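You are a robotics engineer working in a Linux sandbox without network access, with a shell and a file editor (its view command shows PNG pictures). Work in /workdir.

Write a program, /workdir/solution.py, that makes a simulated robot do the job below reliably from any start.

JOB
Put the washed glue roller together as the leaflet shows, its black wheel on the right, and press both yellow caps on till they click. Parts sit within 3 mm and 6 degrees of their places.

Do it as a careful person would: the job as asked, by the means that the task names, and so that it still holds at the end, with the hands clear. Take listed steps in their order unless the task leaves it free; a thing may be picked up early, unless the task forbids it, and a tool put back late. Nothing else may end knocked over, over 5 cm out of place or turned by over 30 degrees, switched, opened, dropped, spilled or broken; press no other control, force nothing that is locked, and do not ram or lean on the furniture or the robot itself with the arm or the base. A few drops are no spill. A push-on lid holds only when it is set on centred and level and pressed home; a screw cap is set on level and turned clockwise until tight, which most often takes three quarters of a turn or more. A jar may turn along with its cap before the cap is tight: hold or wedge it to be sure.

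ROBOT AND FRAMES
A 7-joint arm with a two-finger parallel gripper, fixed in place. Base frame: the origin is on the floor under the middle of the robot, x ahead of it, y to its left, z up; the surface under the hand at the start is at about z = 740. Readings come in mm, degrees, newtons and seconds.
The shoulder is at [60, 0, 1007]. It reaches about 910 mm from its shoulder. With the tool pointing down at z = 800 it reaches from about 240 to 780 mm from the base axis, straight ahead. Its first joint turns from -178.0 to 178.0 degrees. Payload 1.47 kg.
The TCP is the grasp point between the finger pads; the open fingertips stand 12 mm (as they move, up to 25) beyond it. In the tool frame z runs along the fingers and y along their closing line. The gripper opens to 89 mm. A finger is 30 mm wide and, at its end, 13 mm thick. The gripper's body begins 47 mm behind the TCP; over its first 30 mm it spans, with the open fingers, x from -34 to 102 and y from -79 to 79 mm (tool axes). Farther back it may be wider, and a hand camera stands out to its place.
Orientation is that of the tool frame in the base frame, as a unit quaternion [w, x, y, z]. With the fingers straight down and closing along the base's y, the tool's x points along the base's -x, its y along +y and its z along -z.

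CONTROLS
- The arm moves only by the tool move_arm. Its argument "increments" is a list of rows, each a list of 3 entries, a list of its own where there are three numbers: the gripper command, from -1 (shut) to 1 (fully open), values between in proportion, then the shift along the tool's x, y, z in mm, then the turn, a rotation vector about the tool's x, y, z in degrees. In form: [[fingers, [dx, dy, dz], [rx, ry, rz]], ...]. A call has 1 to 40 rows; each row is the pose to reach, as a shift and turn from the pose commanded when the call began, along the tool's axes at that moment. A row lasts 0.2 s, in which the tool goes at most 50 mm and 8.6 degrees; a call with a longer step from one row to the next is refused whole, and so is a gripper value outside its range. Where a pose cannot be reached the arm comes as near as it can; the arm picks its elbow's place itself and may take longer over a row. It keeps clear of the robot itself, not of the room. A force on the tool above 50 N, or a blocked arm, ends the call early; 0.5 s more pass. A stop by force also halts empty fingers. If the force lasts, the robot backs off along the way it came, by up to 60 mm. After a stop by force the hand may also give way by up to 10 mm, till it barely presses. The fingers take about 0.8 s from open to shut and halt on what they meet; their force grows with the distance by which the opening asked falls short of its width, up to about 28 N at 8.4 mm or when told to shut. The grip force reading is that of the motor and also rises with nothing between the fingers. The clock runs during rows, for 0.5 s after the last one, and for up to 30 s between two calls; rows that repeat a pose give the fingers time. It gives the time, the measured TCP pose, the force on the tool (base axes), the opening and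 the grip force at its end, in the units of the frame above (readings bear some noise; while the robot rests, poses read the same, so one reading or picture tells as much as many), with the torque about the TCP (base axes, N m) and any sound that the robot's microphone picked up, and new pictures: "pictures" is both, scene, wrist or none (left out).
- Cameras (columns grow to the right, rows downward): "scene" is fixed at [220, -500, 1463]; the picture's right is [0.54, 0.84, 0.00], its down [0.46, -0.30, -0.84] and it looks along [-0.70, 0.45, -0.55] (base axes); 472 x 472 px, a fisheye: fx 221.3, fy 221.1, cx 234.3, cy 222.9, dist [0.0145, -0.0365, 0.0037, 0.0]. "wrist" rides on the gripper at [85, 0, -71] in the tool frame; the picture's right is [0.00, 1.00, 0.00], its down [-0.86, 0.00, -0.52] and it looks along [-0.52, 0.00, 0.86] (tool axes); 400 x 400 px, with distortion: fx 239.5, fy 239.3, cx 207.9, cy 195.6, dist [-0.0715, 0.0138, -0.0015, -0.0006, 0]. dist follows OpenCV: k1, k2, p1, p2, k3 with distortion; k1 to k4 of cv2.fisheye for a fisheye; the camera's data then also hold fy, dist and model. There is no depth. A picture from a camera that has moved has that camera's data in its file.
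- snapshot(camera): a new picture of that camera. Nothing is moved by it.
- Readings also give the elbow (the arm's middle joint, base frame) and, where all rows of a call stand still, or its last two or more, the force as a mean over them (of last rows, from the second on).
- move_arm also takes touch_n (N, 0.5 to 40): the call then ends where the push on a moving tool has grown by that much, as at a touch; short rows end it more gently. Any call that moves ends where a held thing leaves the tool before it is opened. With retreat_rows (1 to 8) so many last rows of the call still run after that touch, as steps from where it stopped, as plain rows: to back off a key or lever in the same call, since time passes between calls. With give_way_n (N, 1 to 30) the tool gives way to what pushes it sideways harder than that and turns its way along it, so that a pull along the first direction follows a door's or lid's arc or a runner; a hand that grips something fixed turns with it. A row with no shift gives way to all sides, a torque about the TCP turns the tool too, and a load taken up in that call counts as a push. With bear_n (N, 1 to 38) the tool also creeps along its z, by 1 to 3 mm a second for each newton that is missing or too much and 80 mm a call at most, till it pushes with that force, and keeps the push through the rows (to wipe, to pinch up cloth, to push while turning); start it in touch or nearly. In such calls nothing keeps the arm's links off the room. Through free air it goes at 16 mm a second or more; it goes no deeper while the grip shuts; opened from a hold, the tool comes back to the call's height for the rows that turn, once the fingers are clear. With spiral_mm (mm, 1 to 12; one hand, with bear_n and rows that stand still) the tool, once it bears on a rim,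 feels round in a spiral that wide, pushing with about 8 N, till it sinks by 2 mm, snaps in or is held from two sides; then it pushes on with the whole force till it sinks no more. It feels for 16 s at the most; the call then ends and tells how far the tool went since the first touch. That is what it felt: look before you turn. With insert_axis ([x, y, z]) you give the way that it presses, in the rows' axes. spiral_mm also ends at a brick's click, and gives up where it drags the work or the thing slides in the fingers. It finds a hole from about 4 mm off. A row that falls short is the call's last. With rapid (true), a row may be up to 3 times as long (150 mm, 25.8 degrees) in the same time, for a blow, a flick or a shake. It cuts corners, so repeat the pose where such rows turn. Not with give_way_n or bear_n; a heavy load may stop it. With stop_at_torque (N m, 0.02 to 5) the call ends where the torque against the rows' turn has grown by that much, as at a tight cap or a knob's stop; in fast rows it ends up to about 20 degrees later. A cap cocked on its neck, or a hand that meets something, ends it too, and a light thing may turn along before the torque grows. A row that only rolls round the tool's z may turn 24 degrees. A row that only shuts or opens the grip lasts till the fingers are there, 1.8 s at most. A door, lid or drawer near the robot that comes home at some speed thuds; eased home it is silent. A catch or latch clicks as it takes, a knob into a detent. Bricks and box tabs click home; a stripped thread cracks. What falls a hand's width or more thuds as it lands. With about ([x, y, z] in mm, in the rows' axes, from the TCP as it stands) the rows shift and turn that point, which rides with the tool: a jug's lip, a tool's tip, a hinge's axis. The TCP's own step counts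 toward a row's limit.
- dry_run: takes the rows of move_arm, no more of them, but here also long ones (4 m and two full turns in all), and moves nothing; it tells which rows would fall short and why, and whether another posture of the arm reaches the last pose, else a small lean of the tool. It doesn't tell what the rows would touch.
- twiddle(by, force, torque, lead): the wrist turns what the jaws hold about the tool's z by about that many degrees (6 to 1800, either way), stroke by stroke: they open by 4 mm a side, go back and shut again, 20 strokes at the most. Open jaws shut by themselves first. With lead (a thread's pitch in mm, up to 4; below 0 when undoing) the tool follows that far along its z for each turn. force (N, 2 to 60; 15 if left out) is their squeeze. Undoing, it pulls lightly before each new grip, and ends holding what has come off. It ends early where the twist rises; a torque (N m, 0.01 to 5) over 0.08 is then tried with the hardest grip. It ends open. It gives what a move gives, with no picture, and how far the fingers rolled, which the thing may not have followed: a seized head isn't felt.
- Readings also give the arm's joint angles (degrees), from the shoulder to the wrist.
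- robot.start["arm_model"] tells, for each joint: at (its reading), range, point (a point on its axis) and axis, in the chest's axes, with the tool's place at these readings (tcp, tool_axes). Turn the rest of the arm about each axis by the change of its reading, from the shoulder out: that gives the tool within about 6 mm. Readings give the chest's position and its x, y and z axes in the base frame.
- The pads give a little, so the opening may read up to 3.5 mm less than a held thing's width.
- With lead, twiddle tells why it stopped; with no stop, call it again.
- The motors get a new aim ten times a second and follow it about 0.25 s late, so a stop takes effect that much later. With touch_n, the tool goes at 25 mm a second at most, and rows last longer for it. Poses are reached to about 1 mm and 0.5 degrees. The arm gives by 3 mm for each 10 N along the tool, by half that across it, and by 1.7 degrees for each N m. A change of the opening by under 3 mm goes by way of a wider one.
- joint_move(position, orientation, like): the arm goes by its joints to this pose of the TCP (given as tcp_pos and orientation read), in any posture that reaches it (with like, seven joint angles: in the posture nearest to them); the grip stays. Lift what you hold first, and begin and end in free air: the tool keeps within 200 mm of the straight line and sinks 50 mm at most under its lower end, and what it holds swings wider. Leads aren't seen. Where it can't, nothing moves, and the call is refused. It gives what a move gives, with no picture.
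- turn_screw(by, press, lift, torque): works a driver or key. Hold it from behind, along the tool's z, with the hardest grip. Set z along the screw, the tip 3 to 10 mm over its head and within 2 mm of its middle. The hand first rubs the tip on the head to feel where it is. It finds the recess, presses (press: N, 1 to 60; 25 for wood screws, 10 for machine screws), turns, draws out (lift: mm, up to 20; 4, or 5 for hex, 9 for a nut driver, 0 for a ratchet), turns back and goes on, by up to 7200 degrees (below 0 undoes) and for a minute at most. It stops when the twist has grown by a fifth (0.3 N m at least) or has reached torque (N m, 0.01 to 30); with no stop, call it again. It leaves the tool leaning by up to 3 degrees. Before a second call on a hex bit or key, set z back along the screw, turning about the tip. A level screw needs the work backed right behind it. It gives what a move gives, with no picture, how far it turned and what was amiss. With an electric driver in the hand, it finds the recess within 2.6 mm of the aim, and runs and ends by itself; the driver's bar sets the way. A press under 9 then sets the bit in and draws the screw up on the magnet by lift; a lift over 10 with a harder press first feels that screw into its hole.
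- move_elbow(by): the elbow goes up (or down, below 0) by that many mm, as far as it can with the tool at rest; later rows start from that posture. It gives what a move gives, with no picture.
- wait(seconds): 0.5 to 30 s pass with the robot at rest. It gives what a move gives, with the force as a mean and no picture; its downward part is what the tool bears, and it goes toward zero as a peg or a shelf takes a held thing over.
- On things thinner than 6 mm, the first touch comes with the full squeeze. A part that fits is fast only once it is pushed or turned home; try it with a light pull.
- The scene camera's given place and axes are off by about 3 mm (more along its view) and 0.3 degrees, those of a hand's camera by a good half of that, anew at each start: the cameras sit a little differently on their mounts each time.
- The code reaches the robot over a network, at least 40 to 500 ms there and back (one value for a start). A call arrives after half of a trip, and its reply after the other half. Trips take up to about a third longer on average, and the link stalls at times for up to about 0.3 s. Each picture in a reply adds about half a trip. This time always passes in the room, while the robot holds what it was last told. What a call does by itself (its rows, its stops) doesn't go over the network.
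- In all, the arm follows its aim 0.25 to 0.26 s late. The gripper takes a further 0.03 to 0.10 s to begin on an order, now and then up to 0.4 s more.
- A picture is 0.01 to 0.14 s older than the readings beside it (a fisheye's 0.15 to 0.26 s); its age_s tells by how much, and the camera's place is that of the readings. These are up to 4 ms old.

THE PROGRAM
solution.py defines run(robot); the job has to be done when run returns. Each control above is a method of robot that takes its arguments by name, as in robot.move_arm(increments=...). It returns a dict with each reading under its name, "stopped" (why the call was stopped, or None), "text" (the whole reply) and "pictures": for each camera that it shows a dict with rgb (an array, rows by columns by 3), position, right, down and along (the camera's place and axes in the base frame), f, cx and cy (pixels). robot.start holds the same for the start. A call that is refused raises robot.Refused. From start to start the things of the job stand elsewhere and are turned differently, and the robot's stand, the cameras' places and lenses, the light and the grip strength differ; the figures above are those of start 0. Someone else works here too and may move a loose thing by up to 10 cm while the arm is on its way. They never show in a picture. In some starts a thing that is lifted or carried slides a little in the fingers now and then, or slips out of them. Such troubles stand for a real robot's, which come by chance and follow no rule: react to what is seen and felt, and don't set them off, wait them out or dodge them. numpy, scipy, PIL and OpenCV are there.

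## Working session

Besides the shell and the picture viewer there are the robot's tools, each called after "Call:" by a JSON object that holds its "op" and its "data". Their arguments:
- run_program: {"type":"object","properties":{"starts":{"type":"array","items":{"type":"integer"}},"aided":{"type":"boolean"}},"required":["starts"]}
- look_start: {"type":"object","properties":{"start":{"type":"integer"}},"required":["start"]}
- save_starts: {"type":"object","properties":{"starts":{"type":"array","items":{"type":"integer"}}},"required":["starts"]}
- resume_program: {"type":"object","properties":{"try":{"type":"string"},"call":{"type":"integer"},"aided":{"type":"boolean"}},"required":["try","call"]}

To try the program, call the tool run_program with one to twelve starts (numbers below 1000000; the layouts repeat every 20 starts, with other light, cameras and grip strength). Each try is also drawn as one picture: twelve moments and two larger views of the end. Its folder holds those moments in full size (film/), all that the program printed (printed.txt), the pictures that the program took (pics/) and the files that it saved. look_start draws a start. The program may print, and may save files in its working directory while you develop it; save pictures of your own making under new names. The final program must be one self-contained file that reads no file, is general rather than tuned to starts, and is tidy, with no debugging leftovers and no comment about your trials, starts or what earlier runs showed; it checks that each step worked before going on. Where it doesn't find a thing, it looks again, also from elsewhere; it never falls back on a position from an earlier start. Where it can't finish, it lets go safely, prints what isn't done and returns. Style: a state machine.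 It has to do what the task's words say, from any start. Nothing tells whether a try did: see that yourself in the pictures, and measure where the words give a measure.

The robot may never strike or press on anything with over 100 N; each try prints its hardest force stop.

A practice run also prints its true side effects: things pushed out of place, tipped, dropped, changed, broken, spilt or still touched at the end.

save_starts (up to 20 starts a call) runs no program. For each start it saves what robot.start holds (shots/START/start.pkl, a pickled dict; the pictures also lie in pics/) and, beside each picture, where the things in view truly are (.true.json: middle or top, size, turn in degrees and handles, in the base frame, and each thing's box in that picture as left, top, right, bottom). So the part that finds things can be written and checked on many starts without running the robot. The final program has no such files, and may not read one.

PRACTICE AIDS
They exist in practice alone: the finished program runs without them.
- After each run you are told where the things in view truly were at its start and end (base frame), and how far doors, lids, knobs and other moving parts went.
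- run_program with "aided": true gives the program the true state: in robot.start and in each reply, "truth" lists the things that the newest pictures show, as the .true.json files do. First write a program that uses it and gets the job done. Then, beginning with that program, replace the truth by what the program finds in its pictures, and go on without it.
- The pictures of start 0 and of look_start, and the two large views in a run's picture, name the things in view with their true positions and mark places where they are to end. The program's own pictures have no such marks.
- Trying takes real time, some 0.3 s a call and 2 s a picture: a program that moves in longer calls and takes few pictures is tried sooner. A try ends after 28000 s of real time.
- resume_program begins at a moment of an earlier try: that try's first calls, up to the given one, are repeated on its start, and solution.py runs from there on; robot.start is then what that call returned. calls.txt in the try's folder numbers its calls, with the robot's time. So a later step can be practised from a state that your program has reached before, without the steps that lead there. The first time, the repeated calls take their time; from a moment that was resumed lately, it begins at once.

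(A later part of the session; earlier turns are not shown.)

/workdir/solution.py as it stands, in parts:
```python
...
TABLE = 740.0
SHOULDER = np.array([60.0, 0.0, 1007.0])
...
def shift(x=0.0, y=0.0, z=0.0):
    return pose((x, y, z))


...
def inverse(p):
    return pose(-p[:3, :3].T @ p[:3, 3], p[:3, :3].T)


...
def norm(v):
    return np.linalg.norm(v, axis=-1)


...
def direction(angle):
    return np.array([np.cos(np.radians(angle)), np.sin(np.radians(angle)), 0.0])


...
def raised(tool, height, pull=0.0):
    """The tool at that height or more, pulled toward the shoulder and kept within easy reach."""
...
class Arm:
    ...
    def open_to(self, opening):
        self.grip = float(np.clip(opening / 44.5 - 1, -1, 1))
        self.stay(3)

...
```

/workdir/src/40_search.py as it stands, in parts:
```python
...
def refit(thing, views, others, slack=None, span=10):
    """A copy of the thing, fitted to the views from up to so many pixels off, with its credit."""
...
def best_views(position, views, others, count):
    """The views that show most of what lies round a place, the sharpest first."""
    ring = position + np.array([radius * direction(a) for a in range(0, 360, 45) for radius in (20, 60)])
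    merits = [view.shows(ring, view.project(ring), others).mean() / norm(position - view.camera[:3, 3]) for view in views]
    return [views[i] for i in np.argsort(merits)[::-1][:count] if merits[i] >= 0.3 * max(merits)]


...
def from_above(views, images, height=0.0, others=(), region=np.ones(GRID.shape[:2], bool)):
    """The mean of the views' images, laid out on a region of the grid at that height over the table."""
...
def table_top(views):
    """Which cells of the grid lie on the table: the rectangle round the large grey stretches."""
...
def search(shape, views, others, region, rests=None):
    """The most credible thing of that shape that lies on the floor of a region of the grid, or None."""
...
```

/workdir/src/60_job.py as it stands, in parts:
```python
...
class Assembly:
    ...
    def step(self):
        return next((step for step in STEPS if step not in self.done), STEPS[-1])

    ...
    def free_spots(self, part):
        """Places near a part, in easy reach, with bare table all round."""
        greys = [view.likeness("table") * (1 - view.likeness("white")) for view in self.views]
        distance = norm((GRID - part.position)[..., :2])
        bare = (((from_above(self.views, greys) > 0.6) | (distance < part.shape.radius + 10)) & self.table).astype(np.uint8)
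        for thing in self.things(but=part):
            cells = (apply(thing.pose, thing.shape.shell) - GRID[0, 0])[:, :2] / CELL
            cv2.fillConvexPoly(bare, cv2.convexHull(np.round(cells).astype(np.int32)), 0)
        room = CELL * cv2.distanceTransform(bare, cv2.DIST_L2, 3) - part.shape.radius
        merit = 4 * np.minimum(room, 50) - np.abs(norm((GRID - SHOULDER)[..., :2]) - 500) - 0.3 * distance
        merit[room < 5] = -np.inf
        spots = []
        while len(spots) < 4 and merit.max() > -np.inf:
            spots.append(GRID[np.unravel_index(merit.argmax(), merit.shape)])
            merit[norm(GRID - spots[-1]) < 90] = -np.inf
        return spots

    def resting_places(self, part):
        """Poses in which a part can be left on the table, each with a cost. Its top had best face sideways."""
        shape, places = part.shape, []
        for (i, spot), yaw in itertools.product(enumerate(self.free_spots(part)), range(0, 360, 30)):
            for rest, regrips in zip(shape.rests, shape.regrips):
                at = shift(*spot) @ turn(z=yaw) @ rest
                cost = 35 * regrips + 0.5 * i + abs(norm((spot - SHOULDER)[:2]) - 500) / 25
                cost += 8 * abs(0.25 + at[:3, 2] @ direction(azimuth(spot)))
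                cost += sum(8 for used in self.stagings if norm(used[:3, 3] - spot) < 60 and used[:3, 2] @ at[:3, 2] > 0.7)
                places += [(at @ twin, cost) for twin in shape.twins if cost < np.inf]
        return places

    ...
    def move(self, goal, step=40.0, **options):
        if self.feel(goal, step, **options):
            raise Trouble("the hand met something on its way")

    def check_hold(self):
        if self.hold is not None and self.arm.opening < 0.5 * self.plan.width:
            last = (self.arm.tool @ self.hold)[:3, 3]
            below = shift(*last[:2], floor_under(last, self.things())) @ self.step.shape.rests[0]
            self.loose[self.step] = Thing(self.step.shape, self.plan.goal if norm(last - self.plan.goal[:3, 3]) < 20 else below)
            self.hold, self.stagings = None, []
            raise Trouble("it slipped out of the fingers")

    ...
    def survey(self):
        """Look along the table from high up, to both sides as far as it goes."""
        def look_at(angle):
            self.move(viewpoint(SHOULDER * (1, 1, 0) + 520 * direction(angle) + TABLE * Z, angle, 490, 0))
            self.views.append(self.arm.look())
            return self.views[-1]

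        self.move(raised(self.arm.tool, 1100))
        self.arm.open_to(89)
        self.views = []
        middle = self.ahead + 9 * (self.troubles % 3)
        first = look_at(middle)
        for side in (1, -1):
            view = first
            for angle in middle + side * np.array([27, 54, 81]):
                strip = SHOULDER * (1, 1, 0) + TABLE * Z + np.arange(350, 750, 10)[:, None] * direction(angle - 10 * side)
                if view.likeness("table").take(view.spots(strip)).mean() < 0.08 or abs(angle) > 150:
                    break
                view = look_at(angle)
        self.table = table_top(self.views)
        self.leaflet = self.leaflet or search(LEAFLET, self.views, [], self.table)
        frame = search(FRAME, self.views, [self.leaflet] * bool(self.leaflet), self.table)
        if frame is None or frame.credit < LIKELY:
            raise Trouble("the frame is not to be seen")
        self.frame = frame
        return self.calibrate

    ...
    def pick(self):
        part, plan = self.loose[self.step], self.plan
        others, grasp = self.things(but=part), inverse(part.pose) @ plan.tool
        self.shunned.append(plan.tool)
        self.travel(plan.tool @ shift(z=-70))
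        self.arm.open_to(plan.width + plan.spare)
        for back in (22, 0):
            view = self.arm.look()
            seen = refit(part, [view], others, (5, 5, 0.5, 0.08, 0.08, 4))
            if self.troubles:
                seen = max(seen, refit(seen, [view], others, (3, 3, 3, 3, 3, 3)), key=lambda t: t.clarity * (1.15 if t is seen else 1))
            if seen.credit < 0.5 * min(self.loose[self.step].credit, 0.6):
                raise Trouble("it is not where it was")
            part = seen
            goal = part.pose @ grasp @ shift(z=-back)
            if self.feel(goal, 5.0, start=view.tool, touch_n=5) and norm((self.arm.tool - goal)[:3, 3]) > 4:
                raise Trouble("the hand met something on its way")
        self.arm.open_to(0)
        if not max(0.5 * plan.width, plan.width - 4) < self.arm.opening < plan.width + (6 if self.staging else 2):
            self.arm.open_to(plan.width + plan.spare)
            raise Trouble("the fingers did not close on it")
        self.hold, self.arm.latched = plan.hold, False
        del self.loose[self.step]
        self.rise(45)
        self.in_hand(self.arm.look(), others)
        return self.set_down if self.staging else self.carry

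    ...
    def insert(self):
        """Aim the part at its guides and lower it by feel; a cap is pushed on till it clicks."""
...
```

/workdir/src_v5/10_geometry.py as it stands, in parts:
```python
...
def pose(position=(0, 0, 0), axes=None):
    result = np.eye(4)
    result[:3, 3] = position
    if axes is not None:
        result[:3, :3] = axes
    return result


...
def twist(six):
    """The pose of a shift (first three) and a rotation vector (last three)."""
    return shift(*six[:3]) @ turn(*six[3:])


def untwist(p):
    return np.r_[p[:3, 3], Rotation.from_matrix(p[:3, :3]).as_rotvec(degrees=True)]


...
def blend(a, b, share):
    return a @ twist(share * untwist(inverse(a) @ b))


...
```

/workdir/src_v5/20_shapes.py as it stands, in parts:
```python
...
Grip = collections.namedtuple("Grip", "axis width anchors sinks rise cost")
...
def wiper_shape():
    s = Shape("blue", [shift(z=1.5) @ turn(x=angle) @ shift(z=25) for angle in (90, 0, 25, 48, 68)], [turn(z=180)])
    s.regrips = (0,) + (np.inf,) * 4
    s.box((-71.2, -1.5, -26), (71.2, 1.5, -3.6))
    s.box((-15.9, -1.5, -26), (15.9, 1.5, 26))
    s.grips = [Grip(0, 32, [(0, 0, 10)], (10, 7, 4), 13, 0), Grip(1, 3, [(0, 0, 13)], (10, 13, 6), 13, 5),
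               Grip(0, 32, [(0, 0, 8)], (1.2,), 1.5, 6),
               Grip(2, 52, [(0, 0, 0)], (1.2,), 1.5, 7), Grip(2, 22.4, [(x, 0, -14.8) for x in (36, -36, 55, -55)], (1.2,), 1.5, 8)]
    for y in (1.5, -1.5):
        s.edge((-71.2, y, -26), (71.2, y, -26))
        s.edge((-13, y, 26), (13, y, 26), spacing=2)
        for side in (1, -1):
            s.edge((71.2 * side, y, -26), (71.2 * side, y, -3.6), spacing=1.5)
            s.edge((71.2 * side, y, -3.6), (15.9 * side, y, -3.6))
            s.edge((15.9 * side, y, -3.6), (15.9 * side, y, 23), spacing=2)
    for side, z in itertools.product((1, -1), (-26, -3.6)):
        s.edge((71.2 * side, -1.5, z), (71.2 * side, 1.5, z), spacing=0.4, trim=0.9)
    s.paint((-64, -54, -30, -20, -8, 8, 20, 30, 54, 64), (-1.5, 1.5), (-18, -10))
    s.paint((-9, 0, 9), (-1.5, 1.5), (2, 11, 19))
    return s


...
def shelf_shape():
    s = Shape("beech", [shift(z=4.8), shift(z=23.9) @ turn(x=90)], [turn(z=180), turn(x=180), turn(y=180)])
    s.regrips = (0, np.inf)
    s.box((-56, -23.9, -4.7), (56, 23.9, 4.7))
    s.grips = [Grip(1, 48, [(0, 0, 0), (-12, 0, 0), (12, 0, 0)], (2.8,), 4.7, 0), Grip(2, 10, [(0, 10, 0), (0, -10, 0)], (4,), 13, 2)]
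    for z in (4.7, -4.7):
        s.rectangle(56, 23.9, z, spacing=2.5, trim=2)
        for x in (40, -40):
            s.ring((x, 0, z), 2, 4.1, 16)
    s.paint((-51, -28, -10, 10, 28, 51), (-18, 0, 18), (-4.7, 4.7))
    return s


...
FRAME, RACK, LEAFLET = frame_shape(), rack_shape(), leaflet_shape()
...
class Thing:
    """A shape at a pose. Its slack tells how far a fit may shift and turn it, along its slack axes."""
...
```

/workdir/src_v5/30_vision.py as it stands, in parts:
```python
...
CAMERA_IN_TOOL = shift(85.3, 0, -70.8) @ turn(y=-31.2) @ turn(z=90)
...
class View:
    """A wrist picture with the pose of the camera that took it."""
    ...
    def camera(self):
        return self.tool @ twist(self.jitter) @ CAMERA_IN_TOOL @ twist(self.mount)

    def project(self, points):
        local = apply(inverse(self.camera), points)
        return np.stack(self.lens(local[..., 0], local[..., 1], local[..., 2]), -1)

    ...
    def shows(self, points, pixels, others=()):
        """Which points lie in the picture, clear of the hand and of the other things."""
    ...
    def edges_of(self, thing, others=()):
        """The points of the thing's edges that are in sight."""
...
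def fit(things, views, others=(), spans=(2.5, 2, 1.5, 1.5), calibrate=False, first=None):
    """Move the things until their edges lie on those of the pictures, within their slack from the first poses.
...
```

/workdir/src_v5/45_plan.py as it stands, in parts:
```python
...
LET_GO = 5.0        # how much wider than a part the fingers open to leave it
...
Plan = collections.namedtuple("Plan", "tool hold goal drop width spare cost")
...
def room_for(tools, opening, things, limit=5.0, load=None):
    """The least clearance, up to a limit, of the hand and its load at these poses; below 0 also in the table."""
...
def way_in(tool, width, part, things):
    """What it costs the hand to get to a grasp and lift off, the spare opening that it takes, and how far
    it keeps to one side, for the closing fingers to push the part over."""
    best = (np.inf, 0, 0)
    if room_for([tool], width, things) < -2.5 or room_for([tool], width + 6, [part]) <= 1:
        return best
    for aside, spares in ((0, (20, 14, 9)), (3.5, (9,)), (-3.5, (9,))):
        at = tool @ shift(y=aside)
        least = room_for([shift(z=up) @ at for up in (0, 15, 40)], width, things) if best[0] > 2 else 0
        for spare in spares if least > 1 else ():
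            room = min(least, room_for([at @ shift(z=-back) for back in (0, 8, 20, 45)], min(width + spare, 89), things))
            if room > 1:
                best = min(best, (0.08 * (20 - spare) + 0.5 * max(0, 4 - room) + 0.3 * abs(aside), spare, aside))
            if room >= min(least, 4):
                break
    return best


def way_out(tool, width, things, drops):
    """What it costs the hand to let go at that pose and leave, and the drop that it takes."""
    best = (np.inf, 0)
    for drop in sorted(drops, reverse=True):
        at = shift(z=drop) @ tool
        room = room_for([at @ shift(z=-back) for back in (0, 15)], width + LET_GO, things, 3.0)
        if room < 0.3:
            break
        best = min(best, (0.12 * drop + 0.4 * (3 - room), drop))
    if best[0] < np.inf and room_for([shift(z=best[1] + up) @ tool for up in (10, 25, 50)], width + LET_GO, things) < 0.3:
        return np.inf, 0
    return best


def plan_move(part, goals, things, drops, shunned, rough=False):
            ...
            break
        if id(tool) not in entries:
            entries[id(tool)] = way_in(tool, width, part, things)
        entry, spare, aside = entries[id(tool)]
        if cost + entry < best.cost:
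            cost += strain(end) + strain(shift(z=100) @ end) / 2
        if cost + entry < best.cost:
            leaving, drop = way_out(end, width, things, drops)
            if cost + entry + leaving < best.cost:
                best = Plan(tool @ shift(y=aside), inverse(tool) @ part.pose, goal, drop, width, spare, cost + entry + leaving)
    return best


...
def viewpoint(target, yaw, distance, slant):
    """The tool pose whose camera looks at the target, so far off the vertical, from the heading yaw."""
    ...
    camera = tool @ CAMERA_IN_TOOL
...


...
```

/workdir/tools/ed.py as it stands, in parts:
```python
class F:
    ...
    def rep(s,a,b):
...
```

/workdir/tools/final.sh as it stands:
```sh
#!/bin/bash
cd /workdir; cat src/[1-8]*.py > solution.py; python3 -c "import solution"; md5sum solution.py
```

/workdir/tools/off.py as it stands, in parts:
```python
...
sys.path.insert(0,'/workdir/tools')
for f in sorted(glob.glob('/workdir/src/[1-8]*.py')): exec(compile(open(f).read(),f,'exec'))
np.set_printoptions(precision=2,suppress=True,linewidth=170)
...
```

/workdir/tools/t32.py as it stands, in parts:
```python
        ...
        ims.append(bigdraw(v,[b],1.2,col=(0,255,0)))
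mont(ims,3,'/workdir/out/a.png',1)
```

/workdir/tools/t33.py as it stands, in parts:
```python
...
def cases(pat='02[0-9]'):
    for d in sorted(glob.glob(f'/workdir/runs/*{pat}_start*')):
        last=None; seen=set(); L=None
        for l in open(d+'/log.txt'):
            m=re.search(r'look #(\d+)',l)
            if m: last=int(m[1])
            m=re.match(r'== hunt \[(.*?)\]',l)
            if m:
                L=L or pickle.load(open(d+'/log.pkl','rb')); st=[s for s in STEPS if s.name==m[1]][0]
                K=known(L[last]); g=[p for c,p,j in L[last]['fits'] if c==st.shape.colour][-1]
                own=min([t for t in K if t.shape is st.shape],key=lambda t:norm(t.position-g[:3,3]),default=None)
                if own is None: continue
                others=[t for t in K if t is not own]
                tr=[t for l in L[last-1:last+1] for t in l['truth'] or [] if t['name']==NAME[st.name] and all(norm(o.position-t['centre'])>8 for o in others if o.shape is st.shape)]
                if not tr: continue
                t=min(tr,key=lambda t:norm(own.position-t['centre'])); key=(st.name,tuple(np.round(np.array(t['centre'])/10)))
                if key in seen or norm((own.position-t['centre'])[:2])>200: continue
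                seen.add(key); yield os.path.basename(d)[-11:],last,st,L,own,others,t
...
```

```bash
cd /workdir && python3 - <<'E'
import sys; sys.path.insert(0,'tools')
from ed import F
f=F('src/20_shapes.py')
f.rep("""               Grip(0, 32, [(0, 0, 8)], (1.2,), 1.5, 6),
               Grip(2, 52, [(0, 0, 0)], (1.2,), 1.5, 7), Grip(2, 22.4, [(x, 0, -14.8) for x in (36, -36, 55, -55)], (1.2,), 1.5, 8)]""",
"""               Grip(0, 32, [(0, 0, 8)], (1.2,), 1.5, 6), Grip(2, 52, [(0, 0, 0)], (1.2,), 1.5, 7),
               Grip(2, 22.4, [(x, 0, -14.8) for x in (36, -36, 55, -55)], (1.2,), 1.5, 8)]""")
f.rep("""(2.8,), 4.7, 0), Grip(2, 10,""","""(2.8,), 4.7, 0),
               Grip(2, 10,""")
F('src/40_search.py').rep("""    merits = [view.shows(ring, view.project(ring), others).mean() / norm(position - view.camera[:3, 3]) for view in views]""",
"""    merits = [view.shows(ring, view.project(ring), others).mean() / norm(position - view.camera[:3, 3])
              for view in views]""")
f=F('src/45_plan.py')
f.rep("""            room = min(least, room_for([at @ shift(z=-back) for back in (0, 8, 20, 45)], min(width + spare, 89), things))""",
"""            approach = [at @ shift(z=-back) for back in (0, 8, 20, 45)]
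            room = min(least, room_for(approach, min(width + spare, 89), things))""")
f.rep("""    if best[0] < np.inf and room_for([shift(z=best[1] + up) @ tool for up in (10, 25, 50)], width + LET_GO, things) < 0.3:""",
"""    retreat = [shift(z=best[1] + up) @ tool for up in (10, 25, 50)]
    if best[0] < np.inf and room_for(retreat, width + LET_GO, things) < 0.3:""")
f.rep("""            if cost + entry + leaving < best.cost:
                best = Plan(tool @ shift(y=aside), inverse(tool) @ part.pose, goal, drop, width, spare, cost + entry + leaving)""",
"""            cost += entry + leaving
            if cost < best.cost:
                best = Plan(tool @ shift(y=aside), inverse(tool) @ part.pose, goal, drop, width, spare, cost)""")
f=F('src/60_job.py')
f.rep("""        bare = (((from_above(self.views, greys) > 0.6) | (distance < part.shape.radius + 10)) & self.table).astype(np.uint8)""",
"""        bare = (from_above(self.views, greys) > 0.6) | (distance < part.shape.radius + 10)
        bare = (bare & self.table).astype(np.uint8)""")
f.rep("""                cost += sum(8 for used in self.stagings if norm(used[:3, 3] - spot) < 60 and used[:3, 2] @ at[:3, 2] > 0.7)""",
"""                cost += 8 * sum(norm(old[:3, 3] - spot) < 60 and old[:3, 2] @ at[:3, 2] > 0.7 for old in self.stagings)""")
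f.rep("""            self.loose[self.step] = Thing(self.step.shape, self.plan.goal if norm(last - self.plan.goal[:3, 3]) < 20 else below)""",
"""            arrived = norm(last - self.plan.goal[:3, 3]) < 20
            self.loose[self.step] = Thing(self.step.shape, self.plan.goal if arrived else below)""")
f.rep("""        def look_at(angle):
            self.move(viewpoint(SHOULDER * (1, 1, 0) + 520 * direction(angle) + TABLE * Z, angle, 490, 0))""",
"""        def look_at(angle):
            self.move(viewpoint(foot + 520 * direction(angle), angle, 490, 0))""")
f.rep("""        self.move(raised(self.arm.tool, 1100))
        self.arm.open_to(89)""","""        foot = np.r_[SHOULDER[:2], TABLE]
        self.move(raised(self.arm.tool, 1100))
        self.arm.open_to(89)""")
f.rep("""strip = SHOULDER * (1, 1, 0) + TABLE * Z + np.arange""","""strip = foot + np.arange""")
f.rep("""                seen = max(seen, refit(seen, [view], others, (3, 3, 3, 3, 3, 3)), key=lambda t: t.clarity * (1.15 if t is seen else 1))""",
"""                askew = refit(seen, [view], others, (3, 3, 3, 3, 3, 3))
                seen = askew if askew.clarity > 1.15 * seen.clarity else seen""")
s=open('src/30_vision.py').read()
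if not s.startswith('\n\n'): open('src/30_vision.py','w').write('\n\n'+s)
E
tools/final.sh; awk 'length>120{print FILENAME": "FNR": "length}' src/*.py
python3 - <<'E'
import ast,re,collections
src=open('/workdir/solution.py').read(); t=ast.parse(src)
words=collections.Counter(re.findall(r'\w+',src))
for n in ast.walk(t):
    if isinstance(n,(ast.FunctionDef,ast.ClassDef)) and words[n.name]<2: print('unused def',n.name)
    if isinstance(n,ast.Attribute) and isinstance(n.ctx,ast.Store) and words[n.attr]<2: print('unused attr',n.attr)
    if isinstance(n,ast.Name) and isinstance(n.ctx,ast.Store) and words[n.id]<2: print('unused name',n.id)
    if isinstance(n,ast.FunctionDef):
        loads={m.id for m in ast.walk(n) if isinstance(m,ast.Name) and isinstance(m.ctx,ast.Load)}
        for a in n.args.args:
            if a.arg not in loads and a.arg!='self': print('unused arg',n.name,a.arg)
        for m in ast.walk(n):
            if isinstance(m,ast.Name) and isinstance(m.ctx,ast.Store) and m.id not in loads and m.id!='_': print('unused local',n.name,m.id)
E
grep -n "blend" solution.py; python3 - <<'E'
import re
s=open('/workdir/solution.py').read()
print([s[:m.start()].count('\n') for m in re.finditer(r'\n{4,}',s)])
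E
```

```text
85828f0ad8a5fc4b1b43d02820163fcd  solution.py
unused def blend
57:def blend(a, b, share):
[]
```

```bash
cd /workdir && python3 - <<'E'
import sys; sys.path.insert(0,'tools')
from ed import F
F('src/10_geometry.py').rep('''def blend(a, b, share):
    return a @ twist(share * untwist(inverse(a) @ b))


''','')
E
grep -n "blend" tools/*.py | head -3; tools/final.sh
```

```text
tools/exlib.py:14:    a.aim=blend(a.aim,v.tool,.6)
tools/exlib.py:24:    a.aim=blend(a.aim,v.tool,.6)
63bd0773281e6a44dba5eb26d667a25b  solution.py
```

Call:
{"op": "run_program", "data": {"starts": [213,214,215,216,217,218,219,211,200,203,206,209]}}

```text
start 213: the program ran to its end; ended at 518 s after 268 calls; force stops 0; side effects: none; picture: runs/027_start213/film.png
truly, at the start (base frame, mm): roller frame middle [367.0, 424.0, 793.0], turned -168.0 degrees; glue trough middle [134.0, 529.0, 754.0], turned 82.0 degrees; glue wiper middle [593.0, 324.0, 774.0], turned -45.0 degrees; brass roller middle [490.0, 208.0, 778.0], turned -45.0 degrees; rubber roller middle [540.0, 271.0, 774.0], turned -45.0 degrees; feed shelf middle [313.0, 684.0, 745.0], turned 32.0 degrees; bearing cap middle [168.0, 692.0, 750.0], turned -99.0 degrees; bearing cap middle [378.0, 639.0, 750.0], turned -137.0 degrees
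truly, at the end (base frame, mm): roller frame middle [367.0, 424.0, 793.0], turned -168.0 degrees; glue trough middle [370.0, 411.0, 766.0], turned 13.0 degrees; glue wiper middle [375.0, 387.0, 814.0], turned 13.0 degrees; brass roller middle [360.0, 409.0, 796.0], turned -167.0 degrees; rubber roller middle [369.0, 411.0, 828.0], turned 12.0 degrees; feed shelf middle [358.0, 466.0, 811.0], turned 13.0 degrees; bearing cap middle [299.0, 395.0, 849.0], turned -168.0 degrees; bearing cap middle [440.0, 426.0, 849.0], turned -167.0 degrees; roller leaflet middle [670.0, 541.0, 873.0], turned -37.0 degrees
The glue roller is put together.

start 214: the program ran to its end; ended at 521 s after 270 calls; force stops 0; side effects: none; picture: runs/027_start214/film.png
truly, at the start (base frame, mm): roller frame middle [343.0, 376.0, 793.0], turned 146.0 degrees; glue trough middle [274.0, 581.0, 754.0], turned -44.0 degrees; glue wiper middle [593.0, 324.0, 774.0], turned -45.0 degrees; brass roller middle [490.0, 208.0, 778.0], turned -45.0 degrees; rubber roller middle [540.0, 271.0, 774.0], turned -45.0 degrees; feed shelf middle [404.0, 581.0, 745.0], turned -38.0 degrees; bearing cap middle [267.0, 709.0, 750.0], turned 104.0 degrees; bearing cap middle [347.0, 662.0, 750.0], turned -57.0 degrees; roller leaflet middle [522.0, 688.0, 873.0], turned -45.0 degrees
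truly, at the end (base frame, mm): roller frame middle [343.0, 376.0, 793.0], turned 146.0 degrees; glue trough middle [335.0, 365.0, 766.0], turned 146.0 degrees; glue wiper middle [322.0, 345.0, 814.0], turned -34.0 degrees; brass roller middle [329.0, 370.0, 796.0], turned 146.0 degrees; rubber roller middle [335.0, 365.0, 828.0], turned 146.0 degrees; feed shelf middle [366.0, 412.0, 811.0], turned -34.0 degrees; bearing cap middle [395.0, 325.0, 849.0], turned 146.0 degrees; bearing cap middle [276.0, 405.0, 849.0], turned -34.0 degrees; roller leaflet middle [522.0, 688.0, 873.0], turned -45.0 degrees
The glue roller is put together.

start 215: the program ran to its end; ended at 564 s after 296 calls; force stops 0; side effects: none; picture: runs/027_start215/film.png
truly, at the start (base frame, mm): roller frame middle [256.0, 442.0, 793.0], turned -49.0 degrees; glue trough middle [42.0, 580.0, 754.0], turned 136.0 degrees; glue wiper middle [522.0, 324.0, 774.0], turned -45.0 degrees; brass roller middle [419.0, 208.0, 778.0], turned -45.0 degrees; rubber roller middle [469.0, 271.0, 774.0], turned -45.0 degrees; feed shelf middle [137.0, 615.0, 745.0], turned -30.0 degrees; bearing cap middle [188.0, 753.0, 750.0], turned -11.0 degrees; bearing cap middle [270.0, 602.0, 750.0], turned -45.0 degrees; roller leaflet middle [578.0, 546.0, 873.0], turned -33.0 degrees
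truly, at the end (base frame, mm): roller frame middle [256.0, 442.0, 793.0], turned -49.0 degrees; glue trough middle [267.0, 451.0, 766.0], turned 131.0 degrees; glue wiper middle [286.0, 466.0, 814.0], turned -49.0 degrees; brass roller middle [273.0, 443.0, 796.0], turned -50.0 degrees; rubber roller middle [266.0, 451.0, 828.0], turned 131.0 degrees; feed shelf middle [224.0, 413.0, 811.0], turned -49.0 degrees; bearing cap middle [220.0, 505.0, 849.0], turned -49.0 degrees; bearing cap middle [314.0, 396.0, 849.0], turned -49.0 degrees
rubber roller: it did not go in
The glue roller is put together.

start 216: the program ran to its end; ended at 549 s after 287 calls; force stops 0; side effects: none; picture: runs/027_start216/film.png
truly, at the start (base frame, mm): roller frame middle [251.0, 364.0, 793.0], turned 57.0 degrees; glue trough middle [112.0, 511.0, 754.0], turned 173.0 degrees; glue wiper middle [486.0, 288.0, 774.0], turned -45.0 degrees; brass roller middle [384.0, 173.0, 778.0], turned -45.0 degrees; rubber roller middle [434.0, 236.0, 774.0], turned -45.0 degrees; feed shelf middle [12.0, 600.0, 745.0], turned -166.0 degrees; bearing cap middle [223.0, 553.0, 750.0], turned -131.0 degrees; bearing cap middle [278.0, 545.0, 750.0], turned 116.0 degrees
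truly, at the end (base frame, mm): roller frame middle [251.0, 364.0, 793.0], turned 57.0 degrees; glue trough middle [239.0, 372.0, 766.0], turned 58.0 degrees; glue wiper middle [219.0, 385.0, 814.0], turned 58.0 degrees; brass roller middle [245.0, 380.0, 796.0], turned 58.0 degrees; rubber roller middle [238.0, 371.0, 828.0], turned 57.0 degrees; feed shelf middle [286.0, 341.0, 811.0], turned -122.0 degrees; bearing cap middle [201.0, 311.0, 849.0], turned -123.0 degrees; bearing cap middle [278.0, 432.0, 849.0], turned -123.0 degrees
shelf: it is not where it was
The glue roller is put together.

start 217: the program ran to its end; ended at 548 s after 268 calls; force stops 0; side effects: none; picture: runs/027_start217/film.png
truly, at the start (base frame, mm): roller frame middle [303.0, 412.0, 793.0], turned -6.0 degrees; glue trough middle [148.0, 522.0, 754.0], turned 39.0 degrees; glue wiper middle [522.0, 324.0, 774.0], turned -45.0 degrees; brass roller middle [419.0, 208.0, 778.0], turned -45.0 degrees; rubber roller middle [469.0, 271.0, 774.0], turned -45.0 degrees; feed shelf middle [73.0, 626.0, 745.0], turned -7.0 degrees; bearing cap middle [224.0, 647.0, 750.0], turned -92.0 degrees; bearing cap middle [270.0, 619.0, 750.0], turned 177.0 degrees
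truly, at the end (base frame, mm): roller frame middle [303.0, 412.0, 793.0], turned -6.0 degrees; glue trough middle [303.0, 425.0, 766.0], turned -6.0 degrees; glue wiper middle [307.0, 450.0, 814.0], turned -6.0 degrees; brass roller middle [313.0, 424.0, 796.0], turned -5.0 degrees; rubber roller middle [304.0, 425.0, 828.0], turned -6.0 degrees; feed shelf middle [299.0, 369.0, 811.0], turned 175.0 degrees; bearing cap middle [232.0, 432.0, 849.0], turned -5.0 degrees; bearing cap middle [376.0, 418.0, 849.0], turned 175.0 degrees; roller leaflet middle [525.0, 593.0, 873.0], turned -46.0 degrees
The glue roller is put together.

start 218: the program ran to its end; ended at 820 s after 371 calls; force stops 0; side effects: none; picture: runs/027_start218/film.png
truly, at the start (base frame, mm): roller frame middle [407.0, 120.0, 793.0], turned -13.0 degrees; glue trough middle [327.0, 352.0, 754.0], turned -65.0 degrees; glue wiper middle [498.0, -90.0, 774.0], turned -90.0 degrees; brass roller middle [344.0, -99.0, 778.0], turned -90.0 degrees; rubber roller middle [424.0, -90.0, 774.0], turned -90.0 degrees; feed shelf middle [470.0, 304.0, 745.0], turned 89.0 degrees; bearing cap middle [459.0, 445.0, 750.0], turned 116.0 degrees; bearing cap middle [533.0, 337.0, 750.0], turned 71.0 degrees; roller leaflet middle [717.0, 208.0, 873.0], turned -102.0 degrees
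truly, at the end (base frame, mm): roller frame middle [407.0, 120.0, 793.0], turned -13.0 degrees; glue trough middle [411.0, 133.0, 766.0], turned -13.0 degrees; glue wiper middle [416.0, 157.0, 814.0], turned 167.0 degrees; brass roller middle [419.0, 131.0, 796.0], turned -13.0 degrees; rubber roller middle [411.0, 133.0, 828.0], turned -14.0 degrees; feed shelf middle [397.0, 79.0, 811.0], turned -14.0 degrees; bearing cap middle [480.0, 117.0, 849.0], turned 166.0 degrees; bearing cap middle [340.0, 150.0, 849.0], turned 167.0 degrees; roller leaflet middle [718.0, 207.0, 873.0], turned -102.0 degrees
trough: it slipped out of the fingers
wiper: it slipped out of the fingers
shelf: it slipped out of the fingers
shelf: it slipped out of the fingers
The glue roller is put together.

start 219: the program ran to its end; ended at 512 s after 277 calls; force stops 0; side effects: none; picture: runs/027_start219/film.png
truly, at the start (base frame, mm): roller frame middle [258.0, 352.0, 793.0], turned -112.0 degrees; glue trough middle [-13.0, 523.0, 754.0], turned 168.0 degrees; glue wiper middle [473.0, 281.0, 774.0], turned -48.0 degrees; brass roller middle [384.0, 173.0, 778.0], turned -45.0 degrees; rubber roller middle [434.0, 236.0, 774.0], turned -45.0 degrees; feed shelf middle [66.0, 606.0, 745.0], turned -52.0 degrees; roller leaflet middle [458.0, 608.0, 873.0], turned -38.0 degrees
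truly, at the end (base frame, mm): roller frame middle [258.0, 352.0, 793.0], turned -112.0 degrees; glue trough middle [270.0, 346.0, 766.0], turned 68.0 degrees; glue wiper middle [293.0, 337.0, 814.0], turned -112.0 degrees; brass roller middle [267.0, 339.0, 796.0], turned -112.0 degrees; rubber roller middle [270.0, 347.0, 828.0], turned 67.0 degrees; feed shelf middle [218.0, 368.0, 811.0], turned -112.0 degrees; bearing cap middle [243.0, 280.0, 849.0], turned -112.0 degrees; bearing cap middle [298.0, 413.0, 849.0], turned -113.0 degrees; roller leaflet middle [458.0, 608.0, 873.0], turned -38.0 degrees
shelf: it is not where it was
The glue roller is put together.

start 211: the program ran to its end; ended at 553 s after 279 calls; force stops 0; side effects: none; picture: runs/027_start211/film.png
truly, at the start (base frame, mm): roller frame middle [359.0, 425.0, 793.0], turned 41.0 degrees; glue trough middle [177.0, 544.0, 754.0], turned -61.0 degrees; glue wiper middle [578.0, 308.0, 774.0], turned -48.0 degrees; brass roller middle [490.0, 208.0, 778.0], turned -45.0 degrees; rubber roller middle [540.0, 271.0, 774.0], turned -45.0 degrees; feed shelf middle [238.0, 670.0, 745.0], turned -115.0 degrees; bearing cap middle [384.0, 738.0, 750.0], turned -120.0 degrees; bearing cap middle [315.0, 557.0, 750.0], turned -127.0 degrees; roller leaflet middle [607.0, 590.0, 873.0], turned -40.0 degrees
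truly, at the end (base frame, mm): roller frame middle [359.0, 425.0, 793.0], turned 41.0 degrees; glue trough middle [350.0, 435.0, 766.0], turned -139.0 degrees; glue wiper middle [334.0, 454.0, 814.0], turned 41.0 degrees; brass roller middle [358.0, 442.0, 796.0], turned 41.0 degrees; rubber roller middle [349.0, 435.0, 828.0], turned 41.0 degrees; feed shelf middle [387.0, 393.0, 811.0], turned -139.0 degrees; bearing cap middle [296.0, 388.0, 849.0], turned -139.0 degrees; bearing cap middle [404.0, 483.0, 849.0], turned -139.0 degrees; roller leaflet middle [608.0, 589.0, 873.0], turned -40.0 degrees
The glue roller is put together.

start 200: the program ran to its end; ended at 567 s after 291 calls; force stops 0; side effects: none; picture: runs/027_start200/film.png
truly, at the start (base frame, mm): roller frame middle [237.0, 458.0, 793.0], turned -79.0 degrees; glue trough middle [17.0, 522.0, 754.0], turned -16.0 degrees; glue wiper middle [451.0, 324.0, 774.0], turned -45.0 degrees; brass roller middle [348.0, 208.0, 778.0], turned -45.0 degrees; rubber roller middle [399.0, 271.0, 774.0], turned -45.0 degrees; feed shelf middle [104.0, 681.0, 745.0], turned 80.0 degrees; bearing cap middle [209.0, 727.0, 750.0], turned -132.0 degrees; bearing cap middle [219.0, 644.0, 750.0], turned 38.0 degrees; roller leaflet middle [485.0, 595.0, 873.0], turned -45.0 degrees
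truly, at the end (base frame, mm): roller frame middle [237.0, 458.0, 793.0], turned -79.0 degrees; glue trough middle [250.0, 461.0, 766.0], turned -79.0 degrees; glue wiper middle [274.0, 466.0, 814.0], turned -79.0 degrees; brass roller middle [252.0, 452.0, 796.0], turned -80.0 degrees; rubber roller middle [251.0, 461.0, 828.0], turned 101.0 degrees; feed shelf middle [196.0, 451.0, 811.0], turned 100.0 degrees; bearing cap middle [264.0, 390.0, 849.0], turned 101.0 degrees; bearing cap middle [237.0, 532.0, 849.0], turned -80.0 degrees; roller leaflet middle [485.0, 595.0, 873.0], turned -45.0 degrees
shelf: it is not where it was
The glue roller is put together.

start 203: the program ran to its end; ended at 607 s after 322 calls; force stops 0; side effects: none; picture: runs/027_start203/film.png
truly, at the start (base frame, mm): roller frame middle [357.0, 379.0, 793.0], turned 147.0 degrees; glue trough middle [234.0, 505.0, 754.0], turned -137.0 degrees; glue wiper middle [593.0, 324.0, 774.0], turned -45.0 degrees; brass roller middle [490.0, 208.0, 778.0], turned -45.0 degrees; rubber roller middle [540.0, 271.0, 774.0], turned -45.0 degrees; feed shelf middle [484.0, 478.0, 745.0], turned -39.0 degrees; bearing cap middle [201.0, 598.0, 750.0], turned 2.0 degrees; bearing cap middle [353.0, 550.0, 750.0], turned 27.0 degrees
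truly, at the end (base frame, mm): roller frame middle [357.0, 379.0, 793.0], turned 147.0 degrees; glue trough middle [350.0, 368.0, 766.0], turned 147.0 degrees; glue wiper middle [336.0, 348.0, 814.0], turned -33.0 degrees; brass roller middle [341.0, 373.0, 796.0], turned 147.0 degrees; rubber roller middle [349.0, 369.0, 828.0], turned -33.0 degrees; feed shelf middle [380.0, 414.0, 811.0], turned -33.0 degrees; bearing cap middle [410.0, 329.0, 849.0], turned -33.0 degrees; bearing cap middle [289.0, 407.0, 849.0], turned -34.0 degrees; roller leaflet middle [570.0, 652.0, 873.0], turned -36.0 degrees
trough: it slipped out of the fingers
trough: it slipped out of the fingers
rubber roller: it did not go in
The glue roller is put together.

start 206: the program ran to its end; ended at 696 s after 310 calls; force stops 0; side effects: none; picture: runs/027_start206/film.png
truly, at the start (base frame, mm): roller frame middle [522.0, 122.0, 793.0], turned -2.0 degrees; glue trough middle [471.0, 378.0, 754.0], turned -77.0 degrees; glue wiper middle [606.0, -87.0, 774.0], turned -92.0 degrees; brass roller middle [494.0, -99.0, 778.0], turned -90.0 degrees; rubber roller middle [574.0, -90.0, 774.0], turned -90.0 degrees; feed shelf middle [604.0, 416.0, 745.0], turned -102.0 degrees; bearing cap middle [755.0, 434.0, 750.0], turned -49.0 degrees; bearing cap middle [571.0, 254.0, 750.0], turned 128.0 degrees; roller leaflet middle [858.0, 89.0, 873.0], turned -83.0 degrees
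truly, at the end (base frame, mm): roller frame middle [522.0, 122.0, 793.0], turned -2.0 degrees; glue trough middle [522.0, 136.0, 766.0], turned 178.0 degrees; glue wiper middle [524.0, 161.0, 814.0], turned -2.0 degrees; brass roller middle [532.0, 136.0, 796.0], turned -2.0 degrees; rubber roller middle [523.0, 136.0, 828.0], turned -2.0 degrees; feed shelf middle [520.0, 80.0, 811.0], turned 177.0 degrees; bearing cap middle [595.0, 133.0, 849.0], turned -1.0 degrees; bearing cap middle [451.0, 139.0, 849.0], turned 178.0 degrees; roller leaflet middle [858.0, 89.0, 873.0], turned -83.0 degrees
trough: the frame is not where it was
trough: the frame is not to be seen
The glue roller is put together.

start 209: the program ran to its end; ended at 706 s after 307 calls; force stops 0; side effects: none; picture: runs/027_start209/film.png
truly, at the start (base frame, mm): roller frame middle [332.0, 447.0, 793.0], turned -17.0 degrees; glue trough middle [16.0, 578.0, 754.0], turned 150.0 degrees; glue wiper middle [522.0, 324.0, 774.0], turned -45.0 degrees; brass roller middle [419.0, 208.0, 778.0], turned -45.0 degrees; rubber roller middle [469.0, 271.0, 774.0], turned -45.0 degrees; feed shelf middle [80.0, 649.0, 745.0], turned 139.0 degrees; bearing cap middle [246.0, 671.0, 750.0], turned -102.0 degrees; bearing cap middle [188.0, 513.0, 750.0], turned 89.0 degrees; roller leaflet middle [571.0, 602.0, 873.0], turned -49.0 degrees
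truly, at the end (base frame, mm): roller frame middle [332.0, 447.0, 793.0], turned -17.0 degrees; glue trough middle [334.0, 461.0, 766.0], turned -17.0 degrees; glue wiper middle [342.0, 483.0, 814.0], turned -17.0 degrees; brass roller middle [344.0, 457.0, 796.0], turned -17.0 degrees; rubber roller middle [335.0, 460.0, 828.0], turned -17.0 degrees; feed shelf middle [319.0, 406.0, 811.0], turned -17.0 degrees; bearing cap middle [404.0, 439.0, 849.0], turned 163.0 degrees; bearing cap middle [267.0, 480.0, 849.0], turned -18.0 degrees; roller leaflet middle [571.0, 602.0, 873.0], turned -49.0 degrees
wiper: it slipped out of the fingers
The glue roller is put together.
```

View /workdir/runs/027_start206/film.png

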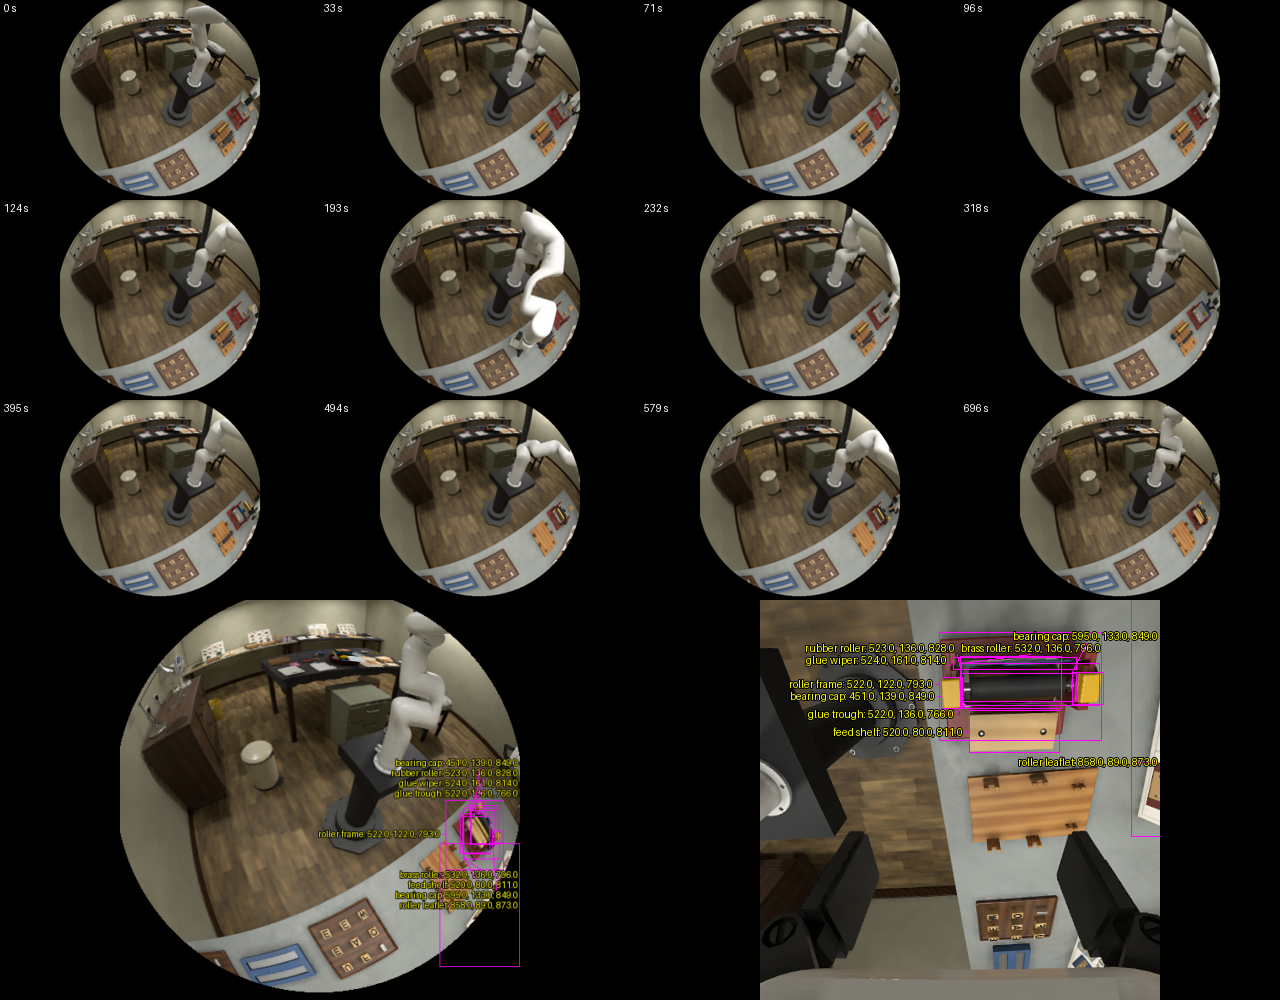

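```bash
cd /workdir && head -70 runs/027_start206/calls.txt | awk '{printf "%s %s %s; ",$1,$2,$4}'; ls runs/027_start206/pics | head -50 | tr '\n' ' '
```

```text
1 1.5 move_arm; 2 2.8 move_arm; 3 7.5 move_arm; 4 9.2 move_arm; 5 9.4 snapshot; 6 11.7 move_arm; 7 11.9 snapshot; 8 14.2 move_arm; 9 14.4 snapshot; 10 19.2 move_arm; 11 19.4 snapshot; 12 21.7 move_arm; 13 21.9 snapshot; 14 33.4 move_arm; 15 33.5 snapshot; 16 37.2 move_arm; 17 37.4 snapshot; 18 41.0 move_arm; 19 41.2 snapshot; 20 44.1 move_arm; 21 44.3 snapshot; 22 62.7 move_arm; 23 62.9 snapshot; 24 66.4 move_arm; 25 66.6 snapshot; 26 70.5 move_arm; 27 71.8 move_arm; 28 73.3 move_arm; 29 73.5 snapshot; 30 76.8 move_arm; 31 77.0 snapshot; 32 79.3 move_arm; 33 81.1 move_arm; 34 83.8 move_arm; 35 84.0 snapshot; 36 86.1 move_arm; 37 90.0 move_arm; 38 91.2 move_arm; 39 91.4 snapshot; 40 93.5 move_arm; 41 93.7 snapshot; 42 95.5 move_arm; 43 95.7 snapshot; 44 99.2 move_arm; 45 99.4 snapshot; 46 104.0 move_arm; 47 104.2 snapshot; 48 106.1 move_arm; 49 106.3 snapshot; 50 108.2 move_arm; 51 108.4 snapshot; 52 114.0 move_arm; 53 115.1 move_arm; 54 116.4 move_arm; 55 119.7 move_arm; 56 119.9 snapshot; 57 123.6 move_arm; 58 123.8 snapshot; 59 127.3 move_arm; 60 127.5 snapshot; 61 161.3 move_arm; 62 162.8 move_arm; 63 165.8 move_arm; 64 167.3 move_arm; 65 170.0 move_arm; 66 171.7 move_arm; 67 173.4 move_arm; 68 176.5 move_arm; 69 176.7 snapshot; 70 180.4 move_arm; 000_scene.json 000_scene.png 000_wrist.json 000_wrist.png 006_wrist.json 006_wrist.png 008_wrist.json 008_wrist.png 011_wrist.json 011_wrist.png 013_wrist.json 013_wrist.png 016_wrist.json 016_wrist.png 019_wrist.json 019_wrist.png 021_wrist.json 021_wrist.png 024_wrist.json 024_wrist.png 026_wrist.json 026_wrist.png 029_wrist.json 029_wrist.png 031_wrist.json 031_wrist.png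 036_wrist.json 036_wrist.png 039_wrist.json 039_wrist.png 044_wrist.json 044_wrist.png 049_wrist.json 049_wrist.png 051_wrist.json 051_wrist.png 054_wrist.json 054_wrist.png 056_wrist.json 056_wrist.png 059_wrist.json 059_wrist.png 061_wrist.json 061_wrist.png 063_wrist.json 063_wrist.png 069_wrist.json 069_wrist.png 072_wrist.json 072_wrist.png 
```

```bash
cd /workdir && cat runs/027_start206/pics/006_wrist.json | head -c 900; cat > tools/pv.py <<'E'
import sys,json,glob,numpy as np,cv2
sys.path.insert(0,'/workdir')
exec(''.join(open(f).read() for f in sorted(glob.glob('/workdir/src/[1-8]*.py'))))
np.set_printoptions(precision=2,suppress=True,linewidth=170)
def load(tag,opening=88.8,mount=None):
    d=sorted(glob.glob('/workdir/runs/*'+tag))[-1]; mount=np.zeros(6) if mount is None else mount; vs=[]
    for f in sorted(glob.glob(d+'/pics/*_wrist.png'))[1:]:
        p=json.load(open(f[:-3]+'json')); p['rgb']=cv2.imread(f)[...,::-1].copy()
        ax=Rotation.from_matrix(np.c_[p['right'],p['down'],p['along']]).as_matrix()
        v=View(p,(pose(p['position'],ax)@inverse(CAMERA_IN_TOOL))[:3,3],opening,mount); v.name=f[-13:-10]; vs.append(v)
    return vs
def sheet(views,things=(),cols=4,scale=1,out='/workdir/out/a.png'):
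    ims=[]
    for v in views:
        im=cv2.resize(v.data['rgb'][...,::-1],None,fx=scale,fy=scale,interpolation=cv2.INTER_CUBIC).copy()
        for t in things:
            if t is None: continue
            for p in v.edges_of(t).pixels: cv2.circle(im,tuple(np.round((p+.5)*scale-.5).astype(int)),0,(0,255,0),-1)
        cv2.putText(im,v.name,(4,14),0,.5,(255,255,0),1); ims.append(im)
    while len(ims)%cols: ims.append(ims[0]*0)
    cv2.imwrite(out,np.vstack([np.hstack(ims[i:i+cols]) for i in range(0,len(ims),cols)]))
def desc(c): return f"{untwist(c.pose).round(1)} sup={c.support:.2f}/{c.seen} cr={c.credit:.2f} cl={c.clarity:.2f}" if c else 'None'
E
cat > tools/t42.py <<'E'
exec(open('/workdir/tools/pv.py').read())
vs=load('027_start206'); print([v.name for v in vs[:24]])
s=vs[:5]; tb=table_top(s); L=search(LEAFLET,s,[],tb); print('leaflet',desc(L)); F=search(FRAME,s,[L]*bool(L),tb); print('frame',desc(F))
F0=search(FRAME,s,[],tb); print('frame alone',desc(F0))
sheet(vs[:12],[L,F],4,0.8)
E
export OMP_NUM_THREADS=1 OPENBLAS_NUM_THREADS=1; python3 tools/t42.py
```

```text
{"position": [581.0, 29.6, 1227.5], "right": [0.0618, -0.9981, 0.0006], "down": [-0.9981, -0.0618, -0.0012], "along": [0.0012, -0.0006, -1.0], "f": 239.5, "cx": 207.9, "cy": 195.6, "fy": 239.3, "dist": [-0.0715, 0.0138, -0.0015, -0.0006, 0], "model": "radial", "age_s": 0.022}['006', '008', '011', '013', '016', '019', '021', '024', '026', '029', '031', '036', '039', '044', '049', '051', '054', '056', '059', '061', '063', '069', '072', '074']
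leaflet [769.2  84.  740.  -24.5  21.8 -81.4] sup=1.00/128 cr=0.82 cl=0.77
frame [526.6 138.2 740.4  -0.   -0.   -2.1] sup=0.88/1552 cr=0.86 cl=0.46
frame alone [526.6 138.2 740.4  -0.   -0.   -2.2] sup=0.88/1552 cr=0.86 cl=0.47
```

View /workdir/out/a.png

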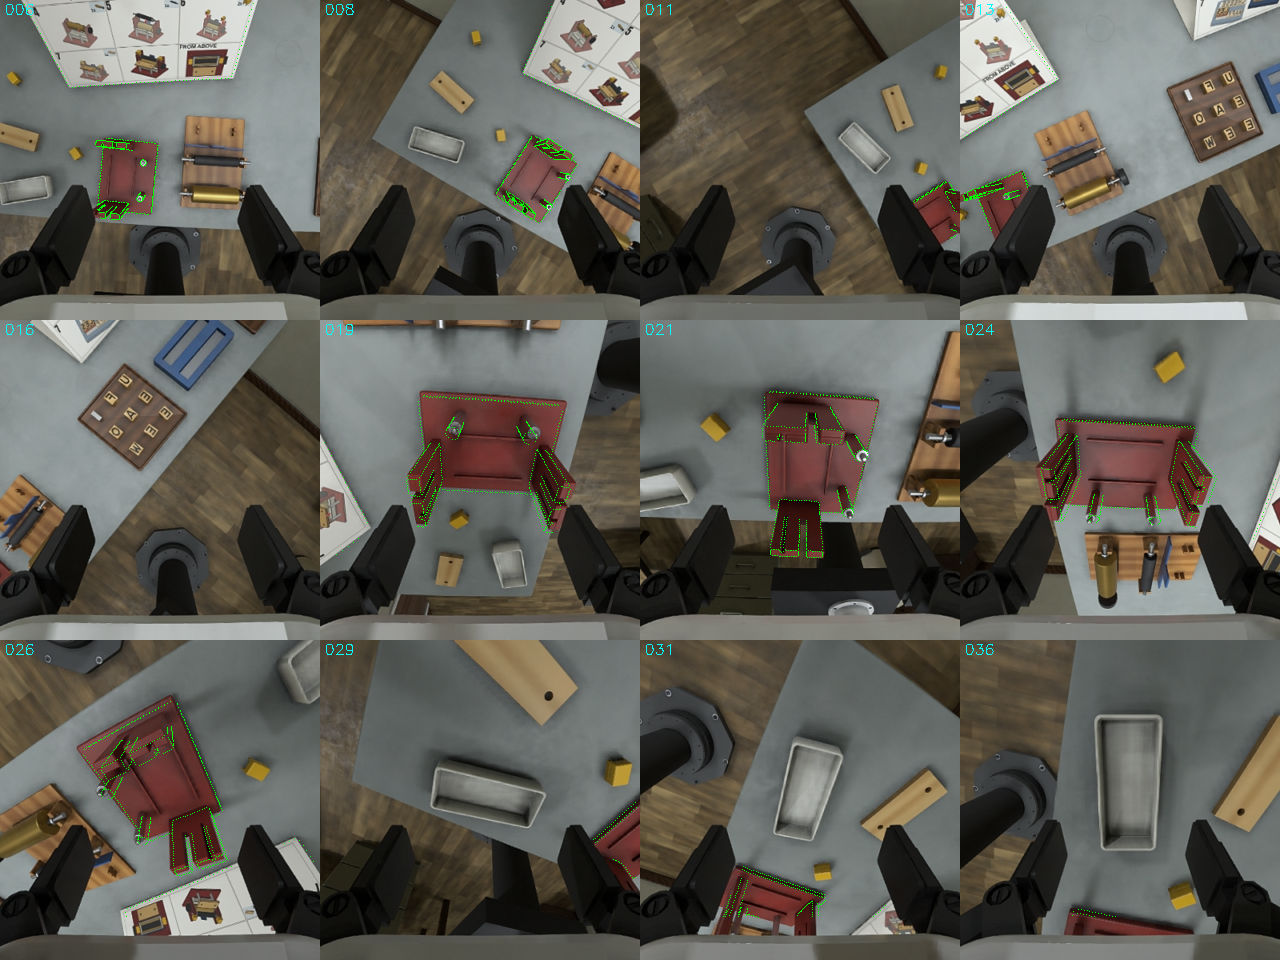

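```bash
cd /workdir && cat > tools/t42.py <<'E'
exec(open('/workdir/tools/pv.py').read())
vs=load('027_start206')
F=Thing(FRAME,twist([526.6,138.2,740,0,0,-2.1])); c=vs[5:9]; F=refit(F,c,[]); fit([F],c,[],(5,4,3,2,1.5,1.5),calibrate=True); print(desc(F),c[0].mount)
sheet(vs[12:24],[F],4,0.8)
E
export OMP_NUM_THREADS=1 OPENBLAS_NUM_THREADS=1; python3 tools/t42.py
```

```text
[522.1 136.3 740.    0.   -0.1  -2.4] sup=0.74/2569 cr=0.45 cl=0.41 [-0.56  0.75  2.11 -0.21  0.24  0.17]
```

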